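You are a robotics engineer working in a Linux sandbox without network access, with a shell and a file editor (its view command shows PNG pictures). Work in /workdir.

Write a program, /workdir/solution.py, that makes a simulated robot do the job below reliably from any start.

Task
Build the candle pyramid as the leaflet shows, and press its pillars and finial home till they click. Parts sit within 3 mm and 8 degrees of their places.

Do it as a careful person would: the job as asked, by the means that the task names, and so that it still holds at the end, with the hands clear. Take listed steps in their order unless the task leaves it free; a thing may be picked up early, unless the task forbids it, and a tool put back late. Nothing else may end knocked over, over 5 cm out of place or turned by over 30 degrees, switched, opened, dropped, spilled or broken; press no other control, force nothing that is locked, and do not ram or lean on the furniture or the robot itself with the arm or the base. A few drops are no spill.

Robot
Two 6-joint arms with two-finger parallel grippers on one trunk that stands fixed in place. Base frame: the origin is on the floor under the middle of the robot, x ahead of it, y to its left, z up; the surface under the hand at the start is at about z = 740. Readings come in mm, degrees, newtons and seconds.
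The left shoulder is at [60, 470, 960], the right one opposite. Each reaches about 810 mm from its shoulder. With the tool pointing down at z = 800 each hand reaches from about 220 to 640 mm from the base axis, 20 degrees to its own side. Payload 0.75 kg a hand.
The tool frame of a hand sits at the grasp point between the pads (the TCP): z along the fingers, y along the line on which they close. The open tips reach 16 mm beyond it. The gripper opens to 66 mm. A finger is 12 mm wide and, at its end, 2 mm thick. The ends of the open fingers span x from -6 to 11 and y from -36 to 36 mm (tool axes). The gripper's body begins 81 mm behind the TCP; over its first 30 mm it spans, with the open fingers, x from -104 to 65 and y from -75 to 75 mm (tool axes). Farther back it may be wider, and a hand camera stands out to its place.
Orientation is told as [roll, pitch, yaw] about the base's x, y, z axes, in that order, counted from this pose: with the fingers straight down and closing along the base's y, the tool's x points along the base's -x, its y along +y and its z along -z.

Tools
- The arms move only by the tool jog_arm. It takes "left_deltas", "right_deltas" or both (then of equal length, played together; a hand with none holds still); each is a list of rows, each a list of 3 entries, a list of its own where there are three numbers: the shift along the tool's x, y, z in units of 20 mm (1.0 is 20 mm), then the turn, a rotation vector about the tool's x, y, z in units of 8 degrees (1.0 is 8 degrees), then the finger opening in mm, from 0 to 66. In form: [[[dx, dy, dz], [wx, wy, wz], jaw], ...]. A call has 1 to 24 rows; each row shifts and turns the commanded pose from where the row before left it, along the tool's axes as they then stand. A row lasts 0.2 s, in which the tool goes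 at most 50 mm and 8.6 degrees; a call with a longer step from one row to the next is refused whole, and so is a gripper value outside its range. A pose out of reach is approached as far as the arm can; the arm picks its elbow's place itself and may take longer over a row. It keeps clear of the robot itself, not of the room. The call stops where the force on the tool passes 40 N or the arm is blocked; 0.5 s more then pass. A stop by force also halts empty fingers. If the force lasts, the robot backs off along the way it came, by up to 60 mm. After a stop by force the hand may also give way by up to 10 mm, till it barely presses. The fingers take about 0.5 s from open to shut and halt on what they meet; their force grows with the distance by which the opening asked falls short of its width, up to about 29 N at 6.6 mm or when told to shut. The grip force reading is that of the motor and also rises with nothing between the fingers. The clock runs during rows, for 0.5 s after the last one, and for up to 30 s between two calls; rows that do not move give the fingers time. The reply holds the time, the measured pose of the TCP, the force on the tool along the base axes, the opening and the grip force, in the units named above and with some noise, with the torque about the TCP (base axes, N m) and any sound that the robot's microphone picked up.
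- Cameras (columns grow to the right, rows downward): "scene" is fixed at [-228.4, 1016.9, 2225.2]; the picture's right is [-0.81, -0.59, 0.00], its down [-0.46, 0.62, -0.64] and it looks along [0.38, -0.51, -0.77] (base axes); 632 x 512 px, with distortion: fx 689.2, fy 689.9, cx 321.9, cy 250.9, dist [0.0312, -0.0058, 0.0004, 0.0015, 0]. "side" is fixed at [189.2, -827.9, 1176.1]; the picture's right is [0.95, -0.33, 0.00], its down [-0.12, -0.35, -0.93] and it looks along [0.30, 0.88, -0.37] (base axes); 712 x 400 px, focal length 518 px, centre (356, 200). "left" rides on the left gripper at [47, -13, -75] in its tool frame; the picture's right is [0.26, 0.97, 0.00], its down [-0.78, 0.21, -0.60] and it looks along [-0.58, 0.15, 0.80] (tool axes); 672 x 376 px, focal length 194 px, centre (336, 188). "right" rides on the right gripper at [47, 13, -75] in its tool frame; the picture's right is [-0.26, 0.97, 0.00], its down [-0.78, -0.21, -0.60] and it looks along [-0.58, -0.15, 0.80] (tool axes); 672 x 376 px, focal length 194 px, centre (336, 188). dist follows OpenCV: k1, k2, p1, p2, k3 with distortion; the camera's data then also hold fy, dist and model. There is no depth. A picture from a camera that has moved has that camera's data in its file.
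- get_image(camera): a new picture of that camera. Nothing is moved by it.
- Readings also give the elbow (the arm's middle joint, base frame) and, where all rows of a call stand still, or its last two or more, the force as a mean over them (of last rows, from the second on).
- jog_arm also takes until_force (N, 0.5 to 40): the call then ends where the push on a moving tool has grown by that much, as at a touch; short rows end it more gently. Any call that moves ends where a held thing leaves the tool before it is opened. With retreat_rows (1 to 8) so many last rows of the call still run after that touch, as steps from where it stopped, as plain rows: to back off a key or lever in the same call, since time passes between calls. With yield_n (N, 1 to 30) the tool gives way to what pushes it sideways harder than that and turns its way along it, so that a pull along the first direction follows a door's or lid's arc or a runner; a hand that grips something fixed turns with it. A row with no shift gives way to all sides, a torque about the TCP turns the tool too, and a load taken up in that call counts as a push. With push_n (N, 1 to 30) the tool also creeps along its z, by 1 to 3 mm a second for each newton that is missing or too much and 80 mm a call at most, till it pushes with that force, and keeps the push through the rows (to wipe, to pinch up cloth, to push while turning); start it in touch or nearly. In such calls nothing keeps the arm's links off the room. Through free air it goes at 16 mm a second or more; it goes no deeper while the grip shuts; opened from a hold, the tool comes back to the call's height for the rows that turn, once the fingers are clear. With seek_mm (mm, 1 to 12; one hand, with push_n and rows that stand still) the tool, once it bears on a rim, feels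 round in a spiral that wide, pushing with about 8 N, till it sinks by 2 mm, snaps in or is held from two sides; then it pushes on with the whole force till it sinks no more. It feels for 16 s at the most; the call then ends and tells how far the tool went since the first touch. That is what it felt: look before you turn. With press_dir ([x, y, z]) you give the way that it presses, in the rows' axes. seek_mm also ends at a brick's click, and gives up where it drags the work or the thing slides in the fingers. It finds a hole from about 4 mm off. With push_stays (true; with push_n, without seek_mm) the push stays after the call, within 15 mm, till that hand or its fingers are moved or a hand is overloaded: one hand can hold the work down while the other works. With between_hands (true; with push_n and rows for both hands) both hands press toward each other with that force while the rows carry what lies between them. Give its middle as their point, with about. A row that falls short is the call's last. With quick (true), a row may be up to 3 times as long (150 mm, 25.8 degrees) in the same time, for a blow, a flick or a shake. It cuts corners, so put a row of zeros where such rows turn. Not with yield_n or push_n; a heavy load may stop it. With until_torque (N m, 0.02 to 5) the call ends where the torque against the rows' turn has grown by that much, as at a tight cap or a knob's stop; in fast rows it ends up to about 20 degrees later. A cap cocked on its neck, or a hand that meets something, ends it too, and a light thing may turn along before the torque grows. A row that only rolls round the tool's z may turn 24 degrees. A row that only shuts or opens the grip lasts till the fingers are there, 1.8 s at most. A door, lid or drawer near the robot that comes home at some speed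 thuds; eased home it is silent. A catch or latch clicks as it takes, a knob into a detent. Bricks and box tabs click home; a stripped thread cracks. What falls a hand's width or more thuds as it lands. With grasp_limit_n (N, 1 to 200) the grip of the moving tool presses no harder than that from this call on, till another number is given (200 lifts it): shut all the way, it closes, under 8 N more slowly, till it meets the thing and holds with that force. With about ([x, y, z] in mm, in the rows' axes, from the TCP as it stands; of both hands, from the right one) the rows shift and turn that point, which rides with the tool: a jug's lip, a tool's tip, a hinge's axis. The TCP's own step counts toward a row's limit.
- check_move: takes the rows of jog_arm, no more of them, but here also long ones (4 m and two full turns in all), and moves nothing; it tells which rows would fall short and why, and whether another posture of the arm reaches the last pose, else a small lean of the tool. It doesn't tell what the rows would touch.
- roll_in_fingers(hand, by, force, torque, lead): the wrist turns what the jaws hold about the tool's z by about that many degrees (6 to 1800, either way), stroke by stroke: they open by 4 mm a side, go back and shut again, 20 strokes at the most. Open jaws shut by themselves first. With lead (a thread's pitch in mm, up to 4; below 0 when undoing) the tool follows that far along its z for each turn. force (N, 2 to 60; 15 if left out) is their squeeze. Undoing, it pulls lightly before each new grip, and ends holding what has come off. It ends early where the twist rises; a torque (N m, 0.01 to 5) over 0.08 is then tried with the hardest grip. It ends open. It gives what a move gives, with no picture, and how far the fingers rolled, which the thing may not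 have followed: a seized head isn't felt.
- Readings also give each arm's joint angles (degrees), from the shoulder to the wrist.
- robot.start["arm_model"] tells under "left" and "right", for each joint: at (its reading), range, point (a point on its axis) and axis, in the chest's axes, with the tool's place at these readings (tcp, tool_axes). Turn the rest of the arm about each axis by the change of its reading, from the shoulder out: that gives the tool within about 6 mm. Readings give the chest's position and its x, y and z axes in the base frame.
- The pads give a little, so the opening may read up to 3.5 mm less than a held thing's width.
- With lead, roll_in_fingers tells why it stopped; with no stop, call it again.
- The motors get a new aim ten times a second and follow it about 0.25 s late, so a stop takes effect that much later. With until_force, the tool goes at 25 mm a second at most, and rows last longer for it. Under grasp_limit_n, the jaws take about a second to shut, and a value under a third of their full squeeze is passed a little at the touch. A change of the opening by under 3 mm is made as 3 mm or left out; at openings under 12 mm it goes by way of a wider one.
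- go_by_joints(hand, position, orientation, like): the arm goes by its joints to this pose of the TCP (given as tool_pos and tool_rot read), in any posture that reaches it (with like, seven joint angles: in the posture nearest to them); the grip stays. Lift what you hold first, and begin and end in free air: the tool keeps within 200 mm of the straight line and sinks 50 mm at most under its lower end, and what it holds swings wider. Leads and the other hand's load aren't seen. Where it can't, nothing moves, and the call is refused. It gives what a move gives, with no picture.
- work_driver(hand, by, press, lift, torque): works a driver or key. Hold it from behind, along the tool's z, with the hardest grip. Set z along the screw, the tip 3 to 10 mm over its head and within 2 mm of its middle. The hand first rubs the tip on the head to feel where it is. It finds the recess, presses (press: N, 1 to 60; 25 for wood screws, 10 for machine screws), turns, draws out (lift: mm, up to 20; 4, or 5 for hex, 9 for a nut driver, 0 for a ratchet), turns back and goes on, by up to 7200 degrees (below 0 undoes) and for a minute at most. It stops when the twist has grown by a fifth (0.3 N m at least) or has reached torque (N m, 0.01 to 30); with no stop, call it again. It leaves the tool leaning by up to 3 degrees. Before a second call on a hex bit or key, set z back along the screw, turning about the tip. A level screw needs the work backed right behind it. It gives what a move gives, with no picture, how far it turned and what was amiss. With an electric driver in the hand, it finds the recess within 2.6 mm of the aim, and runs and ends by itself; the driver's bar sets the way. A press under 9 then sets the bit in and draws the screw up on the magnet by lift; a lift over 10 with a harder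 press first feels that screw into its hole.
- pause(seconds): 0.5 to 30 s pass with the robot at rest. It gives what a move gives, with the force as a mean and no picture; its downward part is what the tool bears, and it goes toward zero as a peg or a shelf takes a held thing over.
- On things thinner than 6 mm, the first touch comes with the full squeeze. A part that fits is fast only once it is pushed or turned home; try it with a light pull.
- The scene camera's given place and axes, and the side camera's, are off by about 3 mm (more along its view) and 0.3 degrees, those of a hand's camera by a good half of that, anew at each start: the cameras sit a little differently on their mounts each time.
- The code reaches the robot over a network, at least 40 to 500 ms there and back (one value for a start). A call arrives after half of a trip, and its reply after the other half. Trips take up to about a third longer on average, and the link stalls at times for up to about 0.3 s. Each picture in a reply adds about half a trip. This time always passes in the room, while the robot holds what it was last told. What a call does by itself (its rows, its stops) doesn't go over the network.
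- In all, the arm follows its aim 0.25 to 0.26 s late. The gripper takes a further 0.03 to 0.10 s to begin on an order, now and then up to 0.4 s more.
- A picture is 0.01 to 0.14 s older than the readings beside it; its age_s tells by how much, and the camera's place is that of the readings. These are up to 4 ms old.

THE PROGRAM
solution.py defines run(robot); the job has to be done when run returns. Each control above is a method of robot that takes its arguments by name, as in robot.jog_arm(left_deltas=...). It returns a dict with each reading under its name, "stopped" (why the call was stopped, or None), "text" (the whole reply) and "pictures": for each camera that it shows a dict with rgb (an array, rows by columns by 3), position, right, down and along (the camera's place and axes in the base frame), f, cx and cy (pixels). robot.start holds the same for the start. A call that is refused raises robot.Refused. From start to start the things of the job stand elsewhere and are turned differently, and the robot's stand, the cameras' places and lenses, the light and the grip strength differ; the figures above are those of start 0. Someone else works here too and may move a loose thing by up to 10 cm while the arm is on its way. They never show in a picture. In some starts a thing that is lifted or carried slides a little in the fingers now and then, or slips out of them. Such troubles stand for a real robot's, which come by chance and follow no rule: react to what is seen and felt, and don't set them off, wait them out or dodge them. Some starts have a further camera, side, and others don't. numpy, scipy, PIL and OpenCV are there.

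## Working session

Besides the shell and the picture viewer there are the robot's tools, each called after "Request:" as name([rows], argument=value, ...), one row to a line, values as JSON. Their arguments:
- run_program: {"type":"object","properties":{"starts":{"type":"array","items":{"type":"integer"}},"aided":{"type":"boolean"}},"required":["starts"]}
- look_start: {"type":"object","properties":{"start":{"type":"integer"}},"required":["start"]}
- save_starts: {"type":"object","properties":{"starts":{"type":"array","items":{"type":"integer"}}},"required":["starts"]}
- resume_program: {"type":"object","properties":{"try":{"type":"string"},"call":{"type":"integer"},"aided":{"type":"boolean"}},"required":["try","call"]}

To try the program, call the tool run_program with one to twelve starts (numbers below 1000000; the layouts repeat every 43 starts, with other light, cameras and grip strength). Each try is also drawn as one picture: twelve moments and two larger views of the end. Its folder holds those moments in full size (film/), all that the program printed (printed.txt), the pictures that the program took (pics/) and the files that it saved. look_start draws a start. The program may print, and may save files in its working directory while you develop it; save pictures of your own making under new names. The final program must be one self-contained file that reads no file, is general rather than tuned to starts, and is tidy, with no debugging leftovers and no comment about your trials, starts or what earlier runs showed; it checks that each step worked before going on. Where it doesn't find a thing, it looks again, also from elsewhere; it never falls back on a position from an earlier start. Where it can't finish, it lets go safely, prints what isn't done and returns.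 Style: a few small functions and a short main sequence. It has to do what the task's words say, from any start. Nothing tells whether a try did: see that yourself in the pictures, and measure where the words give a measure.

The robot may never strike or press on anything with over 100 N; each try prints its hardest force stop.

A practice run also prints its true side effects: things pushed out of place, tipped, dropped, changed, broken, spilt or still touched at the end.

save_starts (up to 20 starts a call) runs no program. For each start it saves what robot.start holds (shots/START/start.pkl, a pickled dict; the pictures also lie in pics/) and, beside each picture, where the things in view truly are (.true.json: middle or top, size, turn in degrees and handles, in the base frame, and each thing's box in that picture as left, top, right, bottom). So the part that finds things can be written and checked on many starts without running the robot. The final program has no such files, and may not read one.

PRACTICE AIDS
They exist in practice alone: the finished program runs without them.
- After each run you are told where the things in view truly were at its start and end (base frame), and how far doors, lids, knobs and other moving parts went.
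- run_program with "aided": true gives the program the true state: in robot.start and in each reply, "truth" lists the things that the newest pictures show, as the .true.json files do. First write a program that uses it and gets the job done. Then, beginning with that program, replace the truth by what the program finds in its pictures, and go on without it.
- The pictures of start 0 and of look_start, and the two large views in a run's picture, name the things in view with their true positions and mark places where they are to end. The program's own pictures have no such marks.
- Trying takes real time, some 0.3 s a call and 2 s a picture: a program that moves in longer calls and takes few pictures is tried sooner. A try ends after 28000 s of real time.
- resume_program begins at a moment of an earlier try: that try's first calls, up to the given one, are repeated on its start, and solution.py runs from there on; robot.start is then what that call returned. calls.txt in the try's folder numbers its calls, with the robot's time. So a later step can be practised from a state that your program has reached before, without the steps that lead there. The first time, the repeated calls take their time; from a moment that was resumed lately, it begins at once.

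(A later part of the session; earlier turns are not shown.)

```bash
cd /workdir && cat src/p6_fit.py
```

```text
# ---------------------------------------------------------------- fitting the model to pictures

def normal_equations(J, miss, trust, sigma, body, depth):
    """Information on a body's step from its edges, capped by what its shape's errors allow."""
    weight = trust / np.maximum(sigma, 0.9) ** 2
    H, g = (J.T * weight) @ J, (J.T * weight) @ miss
    error = 0.08 + 0.0006 * depth + 0.001 * body.shape.radius
    cap = np.linalg.inv(np.eye(6) + H * np.repeat([error, math.degrees(error / body.shape.radius)], 3) ** 2)
    return cap @ H, cap @ g


def usable_edges(view, bodies, wanted):
    """The wanted bodies' edges; of the fingers only the ends, whose shape is known well."""
    edges = Edges(view, bodies, [bodies.index(body) for body in wanted])
    for body in wanted:
        if body.kind.endswith("finger"):
            edges.keep((edges.body != bodies.index(body)) | (apply(inverse(body.T), edges.points)[:, 2] > -22))
    return edges


def refine(belief, view, camera, bodies, wanted):
    """Correct all estimated poses till the wanted bodies' edges match the view."""
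    total, H = np.zeros(len(belief.P)), 0 * belief.P
    for shrink in (1.0, 0.45, 0.2, 0.09, 0.04):
        view.T = camera.T
        edges = usable_edges(view, bodies, wanted)
        sigma, groups = np.zeros(len(edges.uv)), []
        for i in np.unique(edges.body):
            body, rows = bodies[i], edges.body == i
            G = belief.sensitivity(body, body.middle) - belief.sensitivity(camera, body.middle)
            J = edges.jacobian(view, body.middle)[rows]
            sigma[rows] = np.clip(1.3 * shrink * np.sqrt((J @ (G @ belief.P @ G.T) * J).sum(1).mean()), 0.8, 16)
            groups.append((body, rows, G, J, edges.depth[rows].mean()))
        if not groups:
            return
        offset, strength = edges.evidence(view, np.maximum(sigma / 3, 1))
        step = np.zeros(len(total))
        for narrow in (1.0, 0.8, 0.65, 0.5):
            H, g = 0 * belief.P, 0 * total
            for body, rows, G, J, depth in groups:
                width = np.maximum(narrow * sigma[rows], 0.7)
                miss, trust = soft_match(offset[rows], strength[rows], J @ (G @ step), width)
                A, b = normal_equations(J, miss, trust, width, body, depth)
                H, g = H + G.T @ A @ G, g + G.T @ b
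            step += np.linalg.solve(np.eye(len(g)) + belief.P @ H, belief.P @ g - total - step)
        belief.correct(step)
        total += step
        if sigma.max() < 1.2 and shrink < 1:
            break
    P = np.linalg.solve(np.eye(len(H)) + belief.P @ H, belief.P)
    belief.P, view.T = (P + P.T) / 2, camera.T


def matches(view, bodies, wanted):
    """For each wanted body: how many edge points should be visible, and the share that the view bears out."""
    edges = usable_edges(view, bodies, wanted)
    if not len(edges.uv):
        return {body: (0, 0.0) for body in wanted}
    trust = soft_match(*edges.evidence(view), np.zeros(len(edges.uv)), 0.8)[1]
    rows = {body: edges.body == bodies.index(body) for body in wanted}
    return {body: (own.sum(), trust[own].sum() / max(own.sum(), 1)) for body, own in rows.items()}


def fit_alone(body, views, others, sigmas=(3.0, 1.6, 0.9)):
    """Fit one body to several views whose poses are taken as true; returns the share of edges borne out."""
    prior = np.diag(1 / np.array([3, 3, 1.5, 5, 5, 7]) ** 2)
    for sigma in sigmas:
        edges = [(Edges(view, [body] + others + view.hand, [0]), view) for view in views]
        parts = [(*e.evidence(view), e.jacobian(view, body.middle)) for e, view in edges if len(e.uv)]
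        if not parts:
            return 0.0
        offset, strength, J = (np.concatenate(column) for column in zip(*parts))
        step = np.zeros(6)
        for width in np.geomspace(sigma, max(sigma / 2, 0.7), 5):
            miss, trust = soft_match(offset, strength, J @ step, width)
            step += np.linalg.solve((J.T * trust) @ J + prior, (J.T * trust) @ miss - prior @ step)
        body.local = nudged(body.local @ shift(*body.shape.middle), step) @ shift(*-body.shape.middle)
    return trust.sum() / (len(trust) + 10)


# ---------------------------------------------------------------- searching the table

SUPPORTS = {"left board": 8.0, "right board": 8.0, "base": DISC}
CELL, LEVEL = 4.0, 7.0
SEARCH_AREA = (200, 740, -660, 640)
RESTS = {
    "base": [UP], "left board": [UP], "right board": [UP], "leaflet": [UP],
    "turntable": [UP, (0.38, 0, 0.92)], "hub": [UP, (0.25, 0, 0.97)], "yoke": [UP],
    "fir": [UP, (1, 0, -0.14)], "toadstool": [UP, (1, 0, 0.21)], "snowman": [UP, (1, 0, -0.1)],
    "finial": [UP, (1, 0, 0)], "candle": [UP, (1, 0, 0)], "pillar": [(1, 0, 0)], "spindle": [(1, 0, 0.09)],
    "vane": [(0.16, 0.99, 0), (0, 0.83, -0.55), (0.16, -0.99, 0.02), (0, -0.83, 0.55)],
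}
PERIODS = {"base": 180, "turntable": 120, "hub": 60}
TWINS = {"vane": shift(0, 0, 19) @ turn("x", 180), "finial": shift(0, 0, 44) @ turn("x", 180),
         "candle": shift(0, 0, 67) @ turn("x", 180), "pillar": shift(0, 0, 127) @ turn("x", 180)}
GOOD_FIT = 0.45
SQUARED = ("left board", "right board", "leaflet")


def floor_heights(bodies, xy):
    """The height of the table, a board or the base's disc at these places."""
    heights = np.full(len(xy), TABLE_Z)
    for body in bodies:
        if body.kind in SUPPORTS:
            T, (normals, offsets) = body.T, body.shape.planes[0]
            over = ((xy - T[:2, 3]) @ T[:2, :2] @ normals[2:, :2].T < offsets[2:]).all(1)
            heights[over] = TABLE_Z + SUPPORTS[body.kind]
    return heights


def resting_poses(kind, step=10):
    """The poses in which a thing may rest on the plane z = 0, with its middle over the origin."""
    shape, poses = SHAPES[kind], []
    for up in RESTS[kind]:
        T = pose(np.zeros(3), Rotation.align_vectors([UP], [up])[0].as_matrix())
        T = shift(*-apply(T, shape.middle)[:2], -apply(T, shape.vertices)[:, 2].min()) @ T
        upright = np.array_equal(up, UP)
        yaws = range(-15, 16, 3) if kind in SQUARED else [0] if upright and kind != "yoke" else range(0, 360, step)
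        poses += [turn("z", yaw) @ T for yaw in yaws]
    return poses


class Sweep:
    """For a grid of points over the table: how clearly the views show each colour there, unexplained."""

    def __init__(self, views, bodies, area=SEARCH_AREA, levels=9):
        self.xy = np.moveaxis(np.mgrid[area[0]:area[1]:CELL, area[2]:area[3]:CELL], 0, -1)
        self.size = self.xy.shape[:2]
        self.allowed = np.ones(self.size, bool)
        self.floor = floor_heights(bodies, self.xy.reshape(-1, 2))
        ground = np.c_[self.xy.reshape(-1, 2), self.floor].astype(np.float32)
        self.news, weights = np.zeros((levels, len(ground), BLACK + 1), np.float32), np.full((levels, len(ground)), 0.3)
        for view in views:
            fit, painted = COLOUR_FIT[view.code.ravel()], view.paint(bodies).reshape(-1, 1)
            expected = np.take_along_axis(fit, painted, 1)
            news, free = fit - expected, (view.paint(view.hand).ravel() == TABLE) & (painted[:, 0] <= WOOD)
            news[:, TABLE] = expected[:, 0]
            for level in range(levels):
                points = apply(inverse(view.T), ground + UP * LEVEL * (level + 0.5))
                uv = view.pixels(points)
                seen = np.flatnonzero(view.inside(uv) & (points[:, 2] > 20))
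                pixel = np.round(uv[seen]).astype(int) @ [1, view.size[0]]
                weight = free[pixel] * np.minimum(300 ** 2 / (points[seen] ** 2).sum(1), 1.5)
                self.news[level, seen] += news[pixel] * weight[:, None].astype(np.float32)
                weights[level, seen] += weight
        self.news /= weights[..., None]

    def erase(self, body):
        """Take the evidence around a body as explained."""
        cells = np.round((apply(body.T, body.shape.skin(CELL)[0])[:, :2] - self.xy[0, 0]) / CELL).astype(int)
        taken = np.zeros(self.size, np.uint8)
        taken[tuple(np.clip(cells, 0, np.array(self.size) - 1).T)] = 1
        self.news[:, cv2.dilate(taken, np.ones((3, 3))).ravel() > 0, TABLE + 1:] = 0

    def locate(self, kind, views, others):
        """The thing of this kind that the views bear out, or None. Each round tries the next likeliest spots."""
        tried = []
        for count in (4, 8, 6, 6, 6, 6, 6):
            guesses = [T for T in self.guesses(kind, count) if not any(alike(kind, T, other) for other in tried)]
            tried += guesses
            body, score = best_fit(kind, guesses, views, others)
            if score > 0.3 and kind in TWINS:
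                twin, twin_score = best_fit(kind, [body.T @ TWINS[kind]], views, others)
                chosen = best_views(views, body.middle, 4)
                if twin_score + colour_share(twin, chosen, others, body) > score + colour_share(body, chosen, others, twin):
                    body, score = twin, twin_score
            if score > (0.3 if kind == "base" else GOOD_FIT):
                self.erase(body)
                return body
            for T in guesses if count > 4 else ():
                self.allowed &= np.linalg.norm(self.xy - apply(T, SHAPES[kind].middle)[:2], axis=-1) > 25
        return None

    def table_outline(self):
        """The convex outline of the area in which the views show the table and the known bodies."""
        known = cv2.blur(self.news[0, :, TABLE].reshape(self.size), (5, 5)) > 0.55
        _, labels, stats, _ = cv2.connectedComponentsWithStats(known.astype(np.uint8))
        return cv2.convexHull(self.xy[labels == 1 + stats[1:, cv2.CC_STAT_AREA].argmax()].astype(np.float32))[:, 0]

    def guesses(self, kind, count):
        """The best few resting poses of a thing, with its middle over an allowed cell."""
        shape = SHAPES[kind]
        points, colours = shape.skin(shape.radius / 9)
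        used, colours = np.unique(colours, return_inverse=True)
        news = self.news[..., used].reshape(len(self.news), *self.size, -1)
        width = int(min(np.median(np.ptp(shape.vertices, axis=0)), 60) / CELL) | 1
        around = np.array([cv2.blur(np.maximum(level, 0), (2 * width + 1,) * 2) for level in news])
        news = (news - 0.6 * around.reshape(news.shape)).reshape(len(news), -1, len(used))
        main = news[..., np.bincount(colours).argmax()].max(0).reshape(self.size)
        cells = np.argsort(-cv2.blur(main, (int(shape.radius / CELL) | 1,) * 2).ravel() - 10 * self.allowed.ravel())[:1500]
        found = []
        for T in resting_poses(kind):
            at = apply(T, points)
            pick = np.flatnonzero(at[:, 2] < LEVEL * len(news))
            pick = pick[::len(pick) // 90 + 1]
            spots = np.stack(np.divmod(cells, self.size[1]), -1)[:, None] + np.round(at[pick, :2] / CELL).astype(int)
            index = np.clip(spots, 0, np.array(self.size) - 1) @ [self.size[1], 1]
            score = news[(at[pick, 2] / LEVEL).astype(int), index, colours[pick]].mean(1)
            found += [(score[k], cells[k], T) for k in np.argsort(-score)[:count * 4]]
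        best = []
        for _, cell, T in sorted(found, key=lambda guess: -guess[0])[:300]:
            T = shift(*self.xy.reshape(-1, 2)[cell], self.floor[cell]) @ T
            if len(best) < count and not any(alike(kind, T, other) for other in best):
                best.append(T)
        return best


def depth_inside(outline, xy):
    """How far points lie inside a convex outline."""
    inward = unit(np.roll(outline, -1, 0) - outline)[:, ::-1] * [-1, 1]
    return (xy @ inward.T - (inward * outline).sum(1)).min(-1)


def alike(kind, A, B):
    """Whether two poses of a thing are so close that a fit would bring them together."""
    shape = SHAPES[kind]
    apart = np.linalg.norm(apply(A, shape.middle) - apply(B, shape.middle))
    axes = (0, 2) if kind == "vane" else (2,)
    return apart < 8 + shape.radius / 4 and all(angle_between(A[:3, k], B[:3, k]) < 28 for k in axes)


def best_views(views, point, count):
    """The views that show a point best."""
    def worth(view):
        around = view.project(point + 12 * np.vstack([np.eye(3), -np.eye(3)]))
        free = view.inside(around, 4) & (view.cast(around, view.hand)[1] < 0)
        return free.mean() / np.linalg.norm(point - view.T[:3, 3]) * (apply(inverse(view.T), point)[2] > 0)
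    ranked = sorted(((worth(view), k) for k, view in enumerate(views)), reverse=True)
    return [views[k] for value, k in ranked[:count] if value > 0.3 * ranked[0][0]]


def colour_share(body, views, others, rival=None):
    """The share of a body's visible surface (outside a rival) that has its colour, which no other body accounts for."""
    points = apply(body.T, body.shape.skin(body.shape.radius / (25 if rival else 10))[0])
    if rival:
        points = points[rival.shape.gaps(apply(inverse(rival.T), points)) > 2.5]
    total, count = 0.0, 5
    for view in views:
        uv = view.project(points)
        uv = uv[view.inside(uv)]
        _, owner, colour, _ = view.cast(uv, [body] + others + view.hand)
        uv, colour = uv[owner == 0], colour[owner == 0]
        total += (view.agreement(uv, colour) - 0.7 * view.agreement(uv, view.cast(uv, others)[2])).sum()
        count += len(uv)
    return total / count


def best_yaw(body, views, riders=()):
    """The turn about its own axis at which a body's cups, sockets or slots, and what rides on it, show best."""
    points, colours = body.shape.skin(2.5)
    detail = colours != np.bincount(colours).argmax()
    points = np.vstack([points[detail]] + [apply(rider.local, rider.shape.skin(4)[0]) for rider in riders])
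    colours = np.concatenate([colours[detail]] + [rider.shape.skin(4)[1] for rider in riders])

    def shown(yaw):
        return sum(view.agreement(view.project(apply(body.T @ turn("z", yaw), points)), colours).sum() for view in views)
    period = 360 if riders else PERIODS[body.kind]
    return max(range(-period // 2, period // 2, 3), key=shown)


def best_fit(kind, guesses, views, others):
    """Fit each guessed pose to the views; returns the best body and its score."""
    best = (None, -1.0)
    for T in guesses:
        body = Body(kind, T)
        chosen = best_views(views, body.middle, 4)
        score = fit_alone(body, chosen, others)
        if kind in PERIODS:
            body.local = body.local @ turn("z", best_yaw(body, chosen))
            score = fit_alone(body, chosen, others)
        score = math.sqrt(score * max(colour_share(body, chosen, others), 0))
        best = max(best, (body, score), key=lambda fit: fit[1])
    return best
```

```bash
cd /workdir && cat src/p7_plan.py
```

```text
# ---------------------------------------------------------------- planning grasps and paths

PLATFORM_EDGE, PLATFORM_TOP = 180.0, 840.0
FULL_TURN = range(0, 360, 15)
CLEAR_ENOUGH, BRUSH = 12.0, 1.5


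@functools.cache
def hand_shape(opening):
    return Shape(SOLIDS["palm"] + copies(SOLIDS["finger"], [shift(0, opening / 2)])
                 + copies(SOLIDS["other finger"], [shift(0, -opening / 2)]))


def coarse_skin(shape):
    return shape.skin(2.5 + 2.5 * (shape.radius // 100))[0]


class Obstacles:
    """The table, the robot's platform and the surfaces of some bodies. What things lie on may be brushed."""

    def __init__(self, bodies):
        skins = [apply(body.T, coarse_skin(body.shape)) - UP * BRUSH * (body.kind in SUPPORTS) for body in bodies]
        self.points = np.vstack([np.zeros((0, 3)), *skins]).T.astype(np.float32, order="C")
        self.supports = [Body(body.kind, body.T) for body in bodies if body.kind in SUPPORTS]

    def distance(self, shape, T):
        """How far a shape at this pose is from the bodies, up to a limit."""
        local = (T[:3, :3].T.astype(np.float32) @ self.points).T - (T[:3, 3] @ T[:3, :3]).astype(np.float32)
        return shape.gaps(local, 22).min(initial=22)

    def clearance(self, shape, T):
        """How far a shape at this pose is from everything, up to a limit."""
        corners = apply(T, shape.vertices)
        floor = (corners[:, 2] - floor_heights(self.supports, corners[:, :2])).min() + BRUSH
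        platform = np.maximum(corners[:, 0] - PLATFORM_EDGE, corners[:, 2] - PLATFORM_TOP).min()
        return min(self.distance(shape, T), floor, platform - 10)


def strain(q):
    """The cost of postures: it grows toward the ends of the joints' ranges and is infinite beyond them."""
    room = np.minimum(q - JOINT_LOW, JOINT_HIGH - q)
    upper, fore = np.radians(q[..., 1]), np.radians(q[..., 1] + q[..., 2])
    reach = UPPER_ARM[0] * np.cos(upper) + UPPER_ARM[2] * np.sin(upper) + FOREARM * np.sin(fore)
    cost = (np.maximum(1 - room / [10, 13, 30, 40, 22, 40], 0) ** 2).sum(-1) * 2 + np.maximum(220 - reach, 0) / 20
    cost += (q[..., 3] / 150) ** 2 + (q[..., 5] / 200) ** 2
    return np.where((room > 0).all(-1) & (reach > 150), cost, np.inf)


def tightness(clearance):
    """The cost of passing things this closely."""
    return np.inf if clearance < 0.8 else 6 / clearance - 0.5 if clearance < CLEAR_ENOUGH else 0.0


def cheapest(costs, extra, tries):
    """A low cost and its index. The slow extra cost is worked out for the likeliest options only."""
    best = (np.inf, None)
    for tried, k in enumerate(np.argsort(costs)):
        if not costs[k] < best[0] - 0.2 or (tried >= tries and best[1] is not None):
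            break
        best = min(best, (costs[k] + extra(k), k), key=lambda option: option[0])
    return best


class Grip:
    """A way to take a part, with the tool's pose in the part's frame as it closes in (T) and once it holds.

    The two differ where the fingers come in rolled against a flat part and turn it as they shut.
    A rough grip is only good for laying a part elsewhere.
    """

    def __init__(self, place, lean, width, cost=0.0, depth=7.0, roll=0, rough=False):
        self.pads = shift(3.5, 0, depth)
        self.T, self.held = (place @ turn("x", angle) @ turn("y", 180 - lean) @ inverse(self.pads) for angle in (roll, 0))
        self.width, self.cost, self.rough = width, cost, rough
        self.play = 3 if rough else 1 + abs(roll) / 14
        self.opening = min(round(width + 14), 66)

    def but(self, **changes):
        grip = copy.copy(self)
        vars(grip).update(changes)
        return grip


def round_grips(*holds):
    """Grips from all leans at (height, width, cost) on a round part; the camera should see its foot."""
    return [Grip(shift(0, 0, z), lean, width, cost + abs(lean - 28) / 40, depth)
            for z, width, cost in holds for depth in (7, 12) for lean in range(-64, 69, 4)]


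def side_grips(*holds):
    """Rough grips at (height, width) on a round part that lies on its side."""
    return [Grip(shift(0, 0, z), sign * lean, width, abs(lean - 90) / 40, 13, rough=True)
            for z, width in holds for sign in (1, -1) for lean in range(42, 139, 12)]


ROOT_GRIPS = [Grip(shift(x, 0, 11) @ turn("z", flip), lean, 5, abs(abs(lean) - 15) / 40 + abs(x - 8) / 10, 8)
              for x in (8, 16) for flip in (0, 180) for lean in range(-48, 49, 6)]
ROLLED_GRIPS = [Grip(shift(x, 0, 12) @ turn("z", flip), lean, 5, abs(abs(lean) - 12) / 40 + 0.5 + abs(roll) / 30, 10, roll)
                for x in (8, 16) for flip in (0, 180) for lean in range(-36, 37, 12) for roll in (-26, -18, -9, 9, 18, 26)]
EDGE_GRIPS = [Grip(shift(x, y, z) @ turn("x", roll + side) @ turn("z", flip), lean, width,
                   abs(lean) / 60 + abs(roll) / 20 + abs(y) / 2 + width / 40, 14, rough=True)
              for x, z, width in ((16, 9.2, 18.3), (0, 2.3, 32)) for side, sign in ((90, -1), (-90, 1)) for y in (0, 1.5 * sign)
              for flip in (0, 180) for lean in range(-54, 55, 9) for roll in (-26, -13, 0, 13, 26)]
GRIPS = {
    "base": [Grip(shift(0, 0, 26) @ turn("z", yaw), lean, 21.4, abs(lean - 20) / 40, 11)
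             for yaw in range(0, 180, 12) for lean in range(10, 46, 5)],
    "turntable": round_grips((35, 15.2, 0)),
    "fir": round_grips((34, 18.2, 0), (21, 22, 0.5)),
    "toadstool": round_grips((34, 24, 0.3), (22, 16, 0)),
    "snowman": round_grips((20, 22, 0.2), (36, 16.5, 0.2)),
    "candle": round_grips((52, 13.8, 0), (40, 13.8, 0.3)),
    "pillar": round_grips((103, 15.2, 0)),
    "spindle": round_grips((130, 7.4, 0.3), (114, 14.4, 0)),
    "yoke": [Grip(shift(x, 0, 5.5), lean, 16, abs(lean - 20) / 40, 10) for x in (-22, 22) for lean in range(-44, 45, 4)],
    "hub": round_grips((11, 54.2, 0)),
    "vane": ROOT_GRIPS + ROLLED_GRIPS,
    "finial": round_grips((32.5, 14.8, 0), (19, 10.2, 0.3)),
}
ROUGH_GRIPS = {
    "fir": side_grips((14, 11), (34, 18.2)), "toadstool": side_grips((18, 16), (34, 24)),
    "snowman": side_grips((20, 22), (36, 16.5)), "candle": side_grips((20, 13.8), (45, 13.8)),
    "pillar": side_grips((45, 15), (75, 12)), "spindle": side_grips((80, 5.2), (114, 14.4)),
    "vane": EDGE_GRIPS, "finial": side_grips((5, 14.6), (19, 10.2), (32.5, 14.8)),
}
PRESS_GRIPS = {
    "pillar": [Grip(shift(0, 0, 116 + abs(lean) / 12), lean, 7.8, abs(lean - 15) / 20, 15.5) for lean in range(-40, 41, 5)],
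    "finial": [Grip(shift(0, 0, 38.5), lean, 10.5, abs(lean - 10) / 20, 15) for lean in range(-30, 31, 5)],
}
TURNS = {"vane": [0], "yoke": [0, 180], "base": [0, 180]}
SYMMETRY = {kind: np.array([turn("z", yaw) for yaw in TURNS.get(kind, FULL_TURN)]) for kind in GRIPS}
ENTRY = {"base": 0, "turntable": 13, "fir": 9, "toadstool": 9, "snowman": 9, "candle": 14, "pillar": 13, "yoke": 11.5,
         "spindle": 102, "hub": 16, "vane": 14, "finial": 9}
BACK_OFF, LIFT, HOVER = 35.0, 32.0, 20.0


def exits(T, lift=LIFT):
    """Where the tool stands before it closes in on a pose, and after it has lifted a part from there."""
    return T @ shift(0, 0, -BACK_OFF), shift(0, 0, lift) @ T


class Visits:
    """The cost for an arm of holding a part by a grip, for several poses of the part."""

    def __init__(self, arm, grip, part, poses, lift):
        self.grip, self.part, self.poses = grip, part, poses
        tools = poses @ grip.T
        self.strains = strain(arm.joints_for(np.array([tools, *exits(tools, lift)]))).max(0)

    def tightness(self, k, obstacles):
        """The cost of reaching the part in between other things, and of lifting it out."""
        T = self.poses[k] @ self.grip.T
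        before, above = exits(T)
        opened, shut = hand_shape(self.grip.opening), hand_shape(round(self.grip.width))
        least = opened.gaps(apply(inverse(self.grip.T), coarse_skin(self.part.shape))).min() + 4
        for shape, stop in ((opened, T), (opened, T @ shift(0, 0, -BACK_OFF / 2)), (opened, before), (shut, above)):
            if least > 0.8:
                least = min(least, obstacles.clearance(shape, stop))
        return tightness(least)

    def best(self, obstacles):
        """The lowest cost, and the part's pose for it."""
        cost, k = cheapest(self.strains, lambda k: self.tightness(k, obstacles), 6)
        return cost, None if k is None else self.poses[k]


def equal_poses(part, poses):
    """All poses in which a part would look the same as in these."""
    if part.kind not in TURNS:
        poses = [T @ turn("z", bearing(T[2])) for T in poses]
    return np.concatenate([T @ SYMMETRY[part.kind] for T in poses])


Plan = collections.namedtuple("Plan", "cost arm grip", defaults=(np.inf, None, None))


def plan_transfer(arms, part, seats, obstacles, grips=None):
    """The best arm and grip for taking a part to one of some seats."""
    starts, ends, lift = equal_poses(part, [part.T]), equal_poses(part, seats), ENTRY[part.kind] + HOVER
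    options = [(arm, grip, Visits(arm, grip, part, starts, LIFT), Visits(arm, grip.but(T=grip.held), part, ends, lift))
               for arm, grip in itertools.product(arms, grips or GRIPS[part.kind])]
    least = [grip.cost + picks.strains.min() + places.strains.min() for _, grip, picks, places in options]
    taken = {}

    def extra(k):
        _, grip, picks, places = options[k]
        cost, taken[k] = picks.best(obstacles)
        return grip.cost + cost + places.best(obstacles)[0] - least[k] if np.isfinite(cost) else cost
    cost, k = cheapest(least, extra, 24)
    if k is None:
        return Plan()
    arm, grip = options[k][:2]
    spin = inverse(part.T) @ taken[k]
    return Plan(cost, arm, grip.but(T=spin @ grip.T, held=spin @ grip.held))


def raised(arm, q, height):
    """Joints for the tool's pose at q raised by this much, drawn toward the shoulder where it has to be."""
    T = shift(0, 0, height) @ arm.pose_at(q)
    inward = unit((arm.stand.T[:3, 3] - T[:3, 3]) * [1, 1, 0])
    options = [arm.joints_for(shift(*inward * way) @ T) for way in (0, 20, 40, 70, 100, -30)]
    return next((joints for joints in options if np.isfinite(strain(joints))), None)


def hand_clearance(arm, T, obstacles):
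    """How far a hand and its load would be from things, with the tool at this pose."""
    gap = obstacles.clearance(hand_shape(round(arm.width if arm.held else arm.opening)), T)
    return min(gap, obstacles.clearance(arm.held.shape, T @ arm.held.local)) if arm.held else gap


class Way:
    """The way of a hand and its load to a goal. It should keep 20 mm clear of things, less near its ends."""

    def __init__(self, arm, goal, obstacles):
        self.arm, self.goal, self.obstacles = arm, goal, obstacles
        self.ends = [(T[:3, 3], hand_clearance(arm, T, obstacles) - 2) for T in map(arm.pose_at, (arm.q, goal))]

    def slack(self, points):
        """By how much a joint path is clearer of things than it should be."""
        poses, slack = [self.arm.pose_at(q) for q in paced(points, 70, 4)], np.inf
        for k in sorted(range(len(poses)), key=lambda k: k % 4):
            needed = min(20, *(gap + 0.2 * np.linalg.norm(poses[k][:3, 3] - end) for end, gap in self.ends))
            slack = min(slack, hand_clearance(self.arm, poses[k], self.obstacles) - needed)
            if slack < -6:
                break
        return slack

    def over_the_top(self):
        """Paths that rise, cross and come down again, the lowest first."""
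        heights = (0, 30, 70, 120, 180, 250)
        starts, goals = ([raised(self.arm, q, height) if height else q for height in heights] for q in (self.arm.q, self.goal))
        for i, j in sorted(itertools.product(range(len(heights)), repeat=2), key=sum):
            if starts[i] is not None and goals[j] is not None:
                yield [starts[i]][:i] + [goals[j]][:j] + [self.goal]

    def detour(self, slack):
        """A path that is found by branching out at random from both ends, or None."""
        random, trees = np.random.default_rng(0), ([[self.arm.q]], [[self.goal]])
        for k in range(500):
            branch = trees[k % 2][random.integers(len(trees[k % 2]))]
            q = branch[-1] + random.normal(0, (10, 10, 14, 8, 12, 10)) * random.uniform(0.2, 1.2)
            near = min(np.linalg.norm(self.arm.pose_at(q)[:3, 3] - end) for end, _ in self.ends) < 200
            if near and np.isfinite(strain(q)) and self.slack([branch[-1], q]) >= slack:
                trees[k % 2].append(branch + [q])
                for other in sorted(trees[1 - k % 2], key=lambda other: np.linalg.norm(other[-1] - q) + 30 * len(other))[:2]:
                    if self.slack([q, other[-1]]) >= slack:
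                        return self.shortened(other + [q] + branch[::-1] if k % 2 else branch + [q] + other[::-1], slack)
        return None

    def shortened(self, points, slack):
        """The waypoints after the first that can't be left out."""
        k = next((k for k in range(len(points) - 1, 1, -1) if self.slack([points[0], points[k]]) >= slack), 1)
        return [points[k]] + (self.shortened(points[k:], slack) if k < len(points) - 1 else [])

    def path(self):
        """Joint waypoints to the goal, or None."""
        best = (-5.0, None)
        for path in self.over_the_top():
            best = max(best, (self.slack([self.arm.q, *path]), path), key=lambda option: option[0])
            if best[0] >= 0:
                return path
        return self.detour(0) or best[1] or self.detour(-5)
```

```bash
cd /workdir && cat src/p8_shop.py
```

```text
# ---------------------------------------------------------------- the workshop

LOOSE_KINDS = ["base", "turntable", "hub"] + ["vane"] * 6 + ["fir", "toadstool", "snowman", "finial"]
ON_STANDS = {
    "right board": [("candle", shift(*at)) for at in CANDLE_STANDS] + [("pillar", shift(*at)) for at in PILLAR_STANDS]
    + [("spindle", shift(*SPINDLE_STAND))],
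    "left board": [("yoke", shift(0, 0, 8))],
}
SURVEY = [(370, 155, 945, -15, -10), (330, 165, 945, -30, 0), (500, 240, 945, -100, -35),
          (550, 430, 950, -105, -20), (385, 570, 945, -90, 25), (315, 550, 945, -65, 50)]
PARKED = (300, 500, 990, -20, 10)
FLAT = (10, 10, 0.05, 0.02, 0.02, 3)
NUDGE = (5, 5, 2, 8, 8, 8)
SEEN, BORNE_OUT = 18, 0.27


def own_side(arm, x, y, z, heading, tilt):
    """The tool pose that is given for the left arm, mirrored for the right one."""
    sign = 1 if arm.side == "left" else -1
    return tool_pose(x, sign * y, z, sign * heading, tilt)


def laid_flat(T):
    return shift(*T[:2, 3], TABLE_Z) @ turn("z", bearing(T[:3, 0]))


def pooled(scores, bodies):
    """The share of these bodies' edges that a view bears out."""
    counts, shares = np.array([scores.get(body, (0, 0.0)) for body in bodies]).T
    return counts @ shares / max(counts.sum(), 1)


class Workshop:
    """The two arms, and what is known of the things on the table."""

    def __init__(self, robot):
        self.belief = Belief()
        self.arms = [Arm(robot, side, self.belief) for side in ("right", "left")]
        self.things, self.missing, self.outline = [], [], None

    @property
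    def bodies(self):
        """The things whose places are known."""
        return [body for body in self.things if not any(link in self.missing for link in body.lineage())]

    def all(self, kind):
        return [body for body in self.things if body.kind == kind]

    def one(self, kind):
        return self.all(kind)[0]

    def obstacles(self, *without):
        """All known things but these, and what sits on them."""
        return Obstacles([body for body in self.bodies if not any(link in without for link in body.lineage())])

    def settle(self, body, parent, T, sigma, frame=None):
        """Take a thing to be at this pose, on this parent."""
        self.belief.attach(body, parent, T, sigma, frame)
        if body in self.missing:
            self.missing.remove(body)
        if body not in self.things:
            self.things.append(body)
        return body

    def lose(self, body):
        body.local, body.parent, body.seat, body.clicked = body.T, None, None, False
        if body not in self.missing:
            self.missing.append(body)

    def travel(self, arm, T, opening=None):
        """Move a hand to a pose round the known things, after the other one has got out of the way."""
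        for other in self.arms:
            if other is not arm and abs(other.tool.T[1, 3]) < 420:
                self.go(other, own_side(other, *PARKED))
        if opening is not None:
            arm.opening = opening
        self.go(arm, T)

    def go(self, arm, T):
        goal = arm.joints_for(T)
        path = Way(arm, goal, self.obstacles(arm.held)).path() if np.isfinite(goal).all() else None
        if path is None:
            raise Trouble("no free way")
        arm.follow(path)

    def fit(self, view, wanted):
        """Correct the belief by a view of these bodies; returns how well it shows each of them."""
        arm, bodies = view.arm, self.bodies + view.arm.fingers
        refine(self.belief, view, arm.camera, bodies, wanted)
        return matches(view, bodies, wanted)

    def look(self, arm):
        """Take a picture and correct the belief by the things that are where they were thought to be."""
        view = arm.view(arm.picture(), arm.q)
        wanted = [body for body in self.bodies if body.kind != "leaflet"
                  and np.linalg.norm(body.middle - view.T[:3, 3]) < 300 + body.shape.radius] + arm.fingers
        saved = self.belief.save()
        view.scores = self.fit(view, wanted)
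        doubted = [body for body, (count, share) in view.scores.items() if count >= SEEN and share < BORNE_OUT]
        if doubted:
            self.belief.restore(saved)
            self.fit(view, [body for body in wanted if body not in doubted])
            view.scores = matches(view, self.bodies + arm.fingers, wanted)
        dev_look(self, arm, view, doubted)  #dev
        return view

    def riders(self, body):
        return [other for other in self.bodies if other.parent is body]

    def confirm(self, view, body, sigma, frame=None):
        """Whether a view shows a body, if need be by letting it have moved within these spreads."""
        count, share = view.scores.get(body, (0, 0.0))
        if count < SEEN or share > 0.42:
            return True
        return self.try_moved(view, body, np.eye(4), sigma, frame) or share > BORNE_OUT

    def try_moved(self, view, body, change, sigma, frame=None):
        """Take a body to have moved by about this change, if the view then fits better."""
        family = [other for other in self.bodies if body in other.lineage()]
        saved, before = self.belief.save(), pooled(view.scores, family)
        body.local = body.local @ change
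        self.belief.loosen(body, sigma, frame)
        scores = self.fit(view, family)
        log("moved?", body.kind, view.scores.get(body), round(before, 2), "->", round(pooled(scores, family), 2), step_between(saved[1][self.belief.nodes.index(body)]["local"], body.local))  #dev
        if pooled(scores, family) > max(before + 0.06, 0.34):
            view.scores.update(scores)
            return True
        self.belief.restore(saved)
        view.T = view.arm.camera.T
        return False

    def track(self, view, body):
        """Whether a view shows a body and what carries it, after allowing for them to have shifted or turned."""
        for link in body.lineage()[::-1]:
            if link.kind in ("turntable", "hub") and view.scores.get(link, (0,))[0] >= SEEN:
                yaw = best_yaw(link, [view], [rider for rider in self.riders(link) if rider.kind != "spindle"])
                if abs(yaw) > 4:
                    self.try_moved(view, link, turn("z", yaw), (0, 0, 0, 0, 0, 3))
            flat = link.kind in SUPPORTS
            if not self.confirm(view, link, np.multiply(FLAT, 0.7) if flat else NUDGE, None if flat else shift(*link.middle)):
                if link is body or flat:
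                    return False
        return True

    def look_at(self, point, distance, arms=None):
        """Views of a point from several sides, each as soon as it is taken."""
        for arm in arms or [min(self.arms, key=lambda arm: np.linalg.norm(arm.stand.T[:3, 3] - point))]:
            for swing, tilt in ((-45, 5), (0, -15), (45, 5)):
                T = tool_pose(0, 0, 0, bearing(point - arm.stand.T[:3, 3]) + swing, tilt)
                stops = [shift(*point - T[:3, :3] @ [-0.7 * way, 0, 0.7 * way] + UP * rise) @ T
                         for way, rise in ((distance, 0), (distance, 50), (1.5 * distance, 0), (distance, 110))]
                obstacles = self.obstacles(arm.held)
                stop = next((T for T in stops if strain(arm.joints_for(T)) < 3 and hand_clearance(arm, T, obstacles) > 20), None)
                if stop is not None:
                    with contextlib.suppress(Trouble):
                        self.travel(arm, stop, None if arm.held else 66)
                        yield self.look(arm)

    def look_again(self, body):
        """Look from several sides where a thing last was; if it is gone, search the table round there."""
        x, y = np.clip(body.middle[:2], (280, -520), (620, 520))
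        views = []
        for view in self.look_at(np.array([x, y, TABLE_Z if body in self.missing else body.middle[2]]), 200):
            views.append(view)
            if view.scores.get(body, (0,))[0] >= SEEN and self.track(view, body):
                return
        self.lose(body)
        if views:
            self.search(views, (x - 200, x + 200, y - 200, y + 200))

    def find_missing(self):
        """Search all over the table for the missing things; returns whether none is left missing."""
        for distance in (200, 140):
            if self.missing:
                spots = [(x, y, TABLE_Z) for y in (-400, -150, 150, 400) for x in (350, 560)]
                self.search([view for spot in spots for view in self.look_at(np.array(spot), distance)])
        return not self.missing

    def survey(self, offset):
        """Look over the table with both hands, calibrate the arms and find the things."""
        self.things = [Body(kind, np.eye(4)) for kind in LOOSE_KINDS]
        self.missing = list(self.things)
        right, left = self.arms
        left.follow([left.joints_for(own_side(left, 330, 260, 1000, -30, 0))])
        views = []
        for arm in self.arms:
            shots = []
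            for stop in SURVEY:
                arm.follow([arm.joints_for(own_side(arm, *np.add(stop, offset)))])
                shots.append((arm.picture(), arm.q))
            arm.gain = table_gain([picture for picture, _ in shots])
            views += [arm.view(*shot) for shot in shots]
        for arm in self.arms:
            self.find_board(arm, [view for view in views if view.arm is arm])
        self.outline = Sweep(self.placed(views), self.bodies, (100, 900, -900, 900), 1).table_outline()
        self.search([view for view in views if view.arm is left], (200, 800, -300, 340), ["base"])
        for view in views[::-1]:
            own = self.one(view.arm.side + " board")
            self.refit(view, [body for body in self.bodies if own not in body.lineage()])
        self.find_leaflet(self.placed(views))
        self.find_standing_vanes(views)
        self.search(views)

    def refit(self, view, wanted):
        """Correct the belief by an earlier view."""
        now = view.arm.q
        view.arm.assume(view.q)
        scores = self.fit(view, wanted)
        view.arm.assume(now)
        return scores

    @staticmethod
    def placed(views):
        return [view.arm.place(view) for view in views]

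    def find_board(self, arm, views):
        """Find the board on an arm's side, and calibrate the arm on it."""
        kind = arm.side + " board"
        area = (200, 780, 0, 640) if arm.side == "left" else (200, 780, -660, 0)
        board = Body(kind, np.eye(4))
        stands = [(Body(part, at, board), at) for part, at in ON_STANDS[kind]]
        for body in [board] + [part for part, _ in stands]:
            self.settle(body, body.parent, body.T, (0.4, 0.4, 0.1, 0.7, 0.7, 0.5))
        saved = self.belief.save()
        for T in Sweep(views, [], area, 3).guesses(kind, 4):
            self.belief.restore(saved)
            self.settle(board, None, T, np.multiply(FLAT, (2, 2, 1, 1, 1, 1.7)))
            scores = [self.refit(view, [board] + [part for part, _ in stands] + arm.fingers)[board] for view in views]
            log(kind, [round(share, 2) for _, share in scores])  #dev
            if np.median([share for _, share in scores]) > 0.33:
                return
        self.belief.restore(saved)
        raise Trouble(f"the {kind} isn't in sight")

    def find_leaflet(self, views):
        guesses = Sweep(views, self.bodies, (520, 920, -350, 400)).guesses("leaflet", 2)
        leaflet = best_fit("leaflet", guesses, views, self.bodies)[0]
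        self.things.append(leaflet)

    def find_standing_vanes(self, views):
        board = self.one("left board")
        for vane, stand in zip(self.all("vane"), VANE_STANDS):
            found, score = best_fit("vane", [board.T @ stand], views, self.bodies)
            if score > GOOD_FIT and np.abs(step_between(board.T @ stand, found.T)).max() < 6:
                self.settle(vane, board, board.T @ stand, (1, 0.5, 0.3, 2, 2, 2))

    def on_table(self, xy, margin):
        """Whether places lie on the table, in front of the leaflet."""
        free = depth_inside(self.outline, xy) > margin
        for leaflet in self.all("leaflet"):
            x, y = np.moveaxis((xy - leaflet.T[:2, 3]) @ leaflet.T[:2, :2], -1, 0)
            free &= (x < -margin) | (np.abs(y) > 215 + margin)
        return free

    def search(self, views, area=SEARCH_AREA, kinds=None):
        """Look for the missing things in these views."""
        sweep = Sweep(self.placed(views), self.bodies, area)
        for body in [body for body in self.missing if kinds is None or body.kind in kinds]:
            sweep.allowed = self.on_table(sweep.xy, 80 if body.kind == "base" else 0)
            found = sweep.locate(body.kind, views, self.bodies)
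            log("found", body.kind, found and found.middle.round(), found and found.T[2, :3].round(2))  #dev
            if found and body.kind in SUPPORTS:
                flipped = found.T[:3, 0] @ body.T[:3, 0] < 0
                self.settle(body, None, laid_flat(found.T) @ turn("z", 180 * flipped), FLAT)
            elif found:
                self.settle(body, None, found.T, (2.5, 2.5, 1, 3, 3, 3), shift(*found.middle))
```

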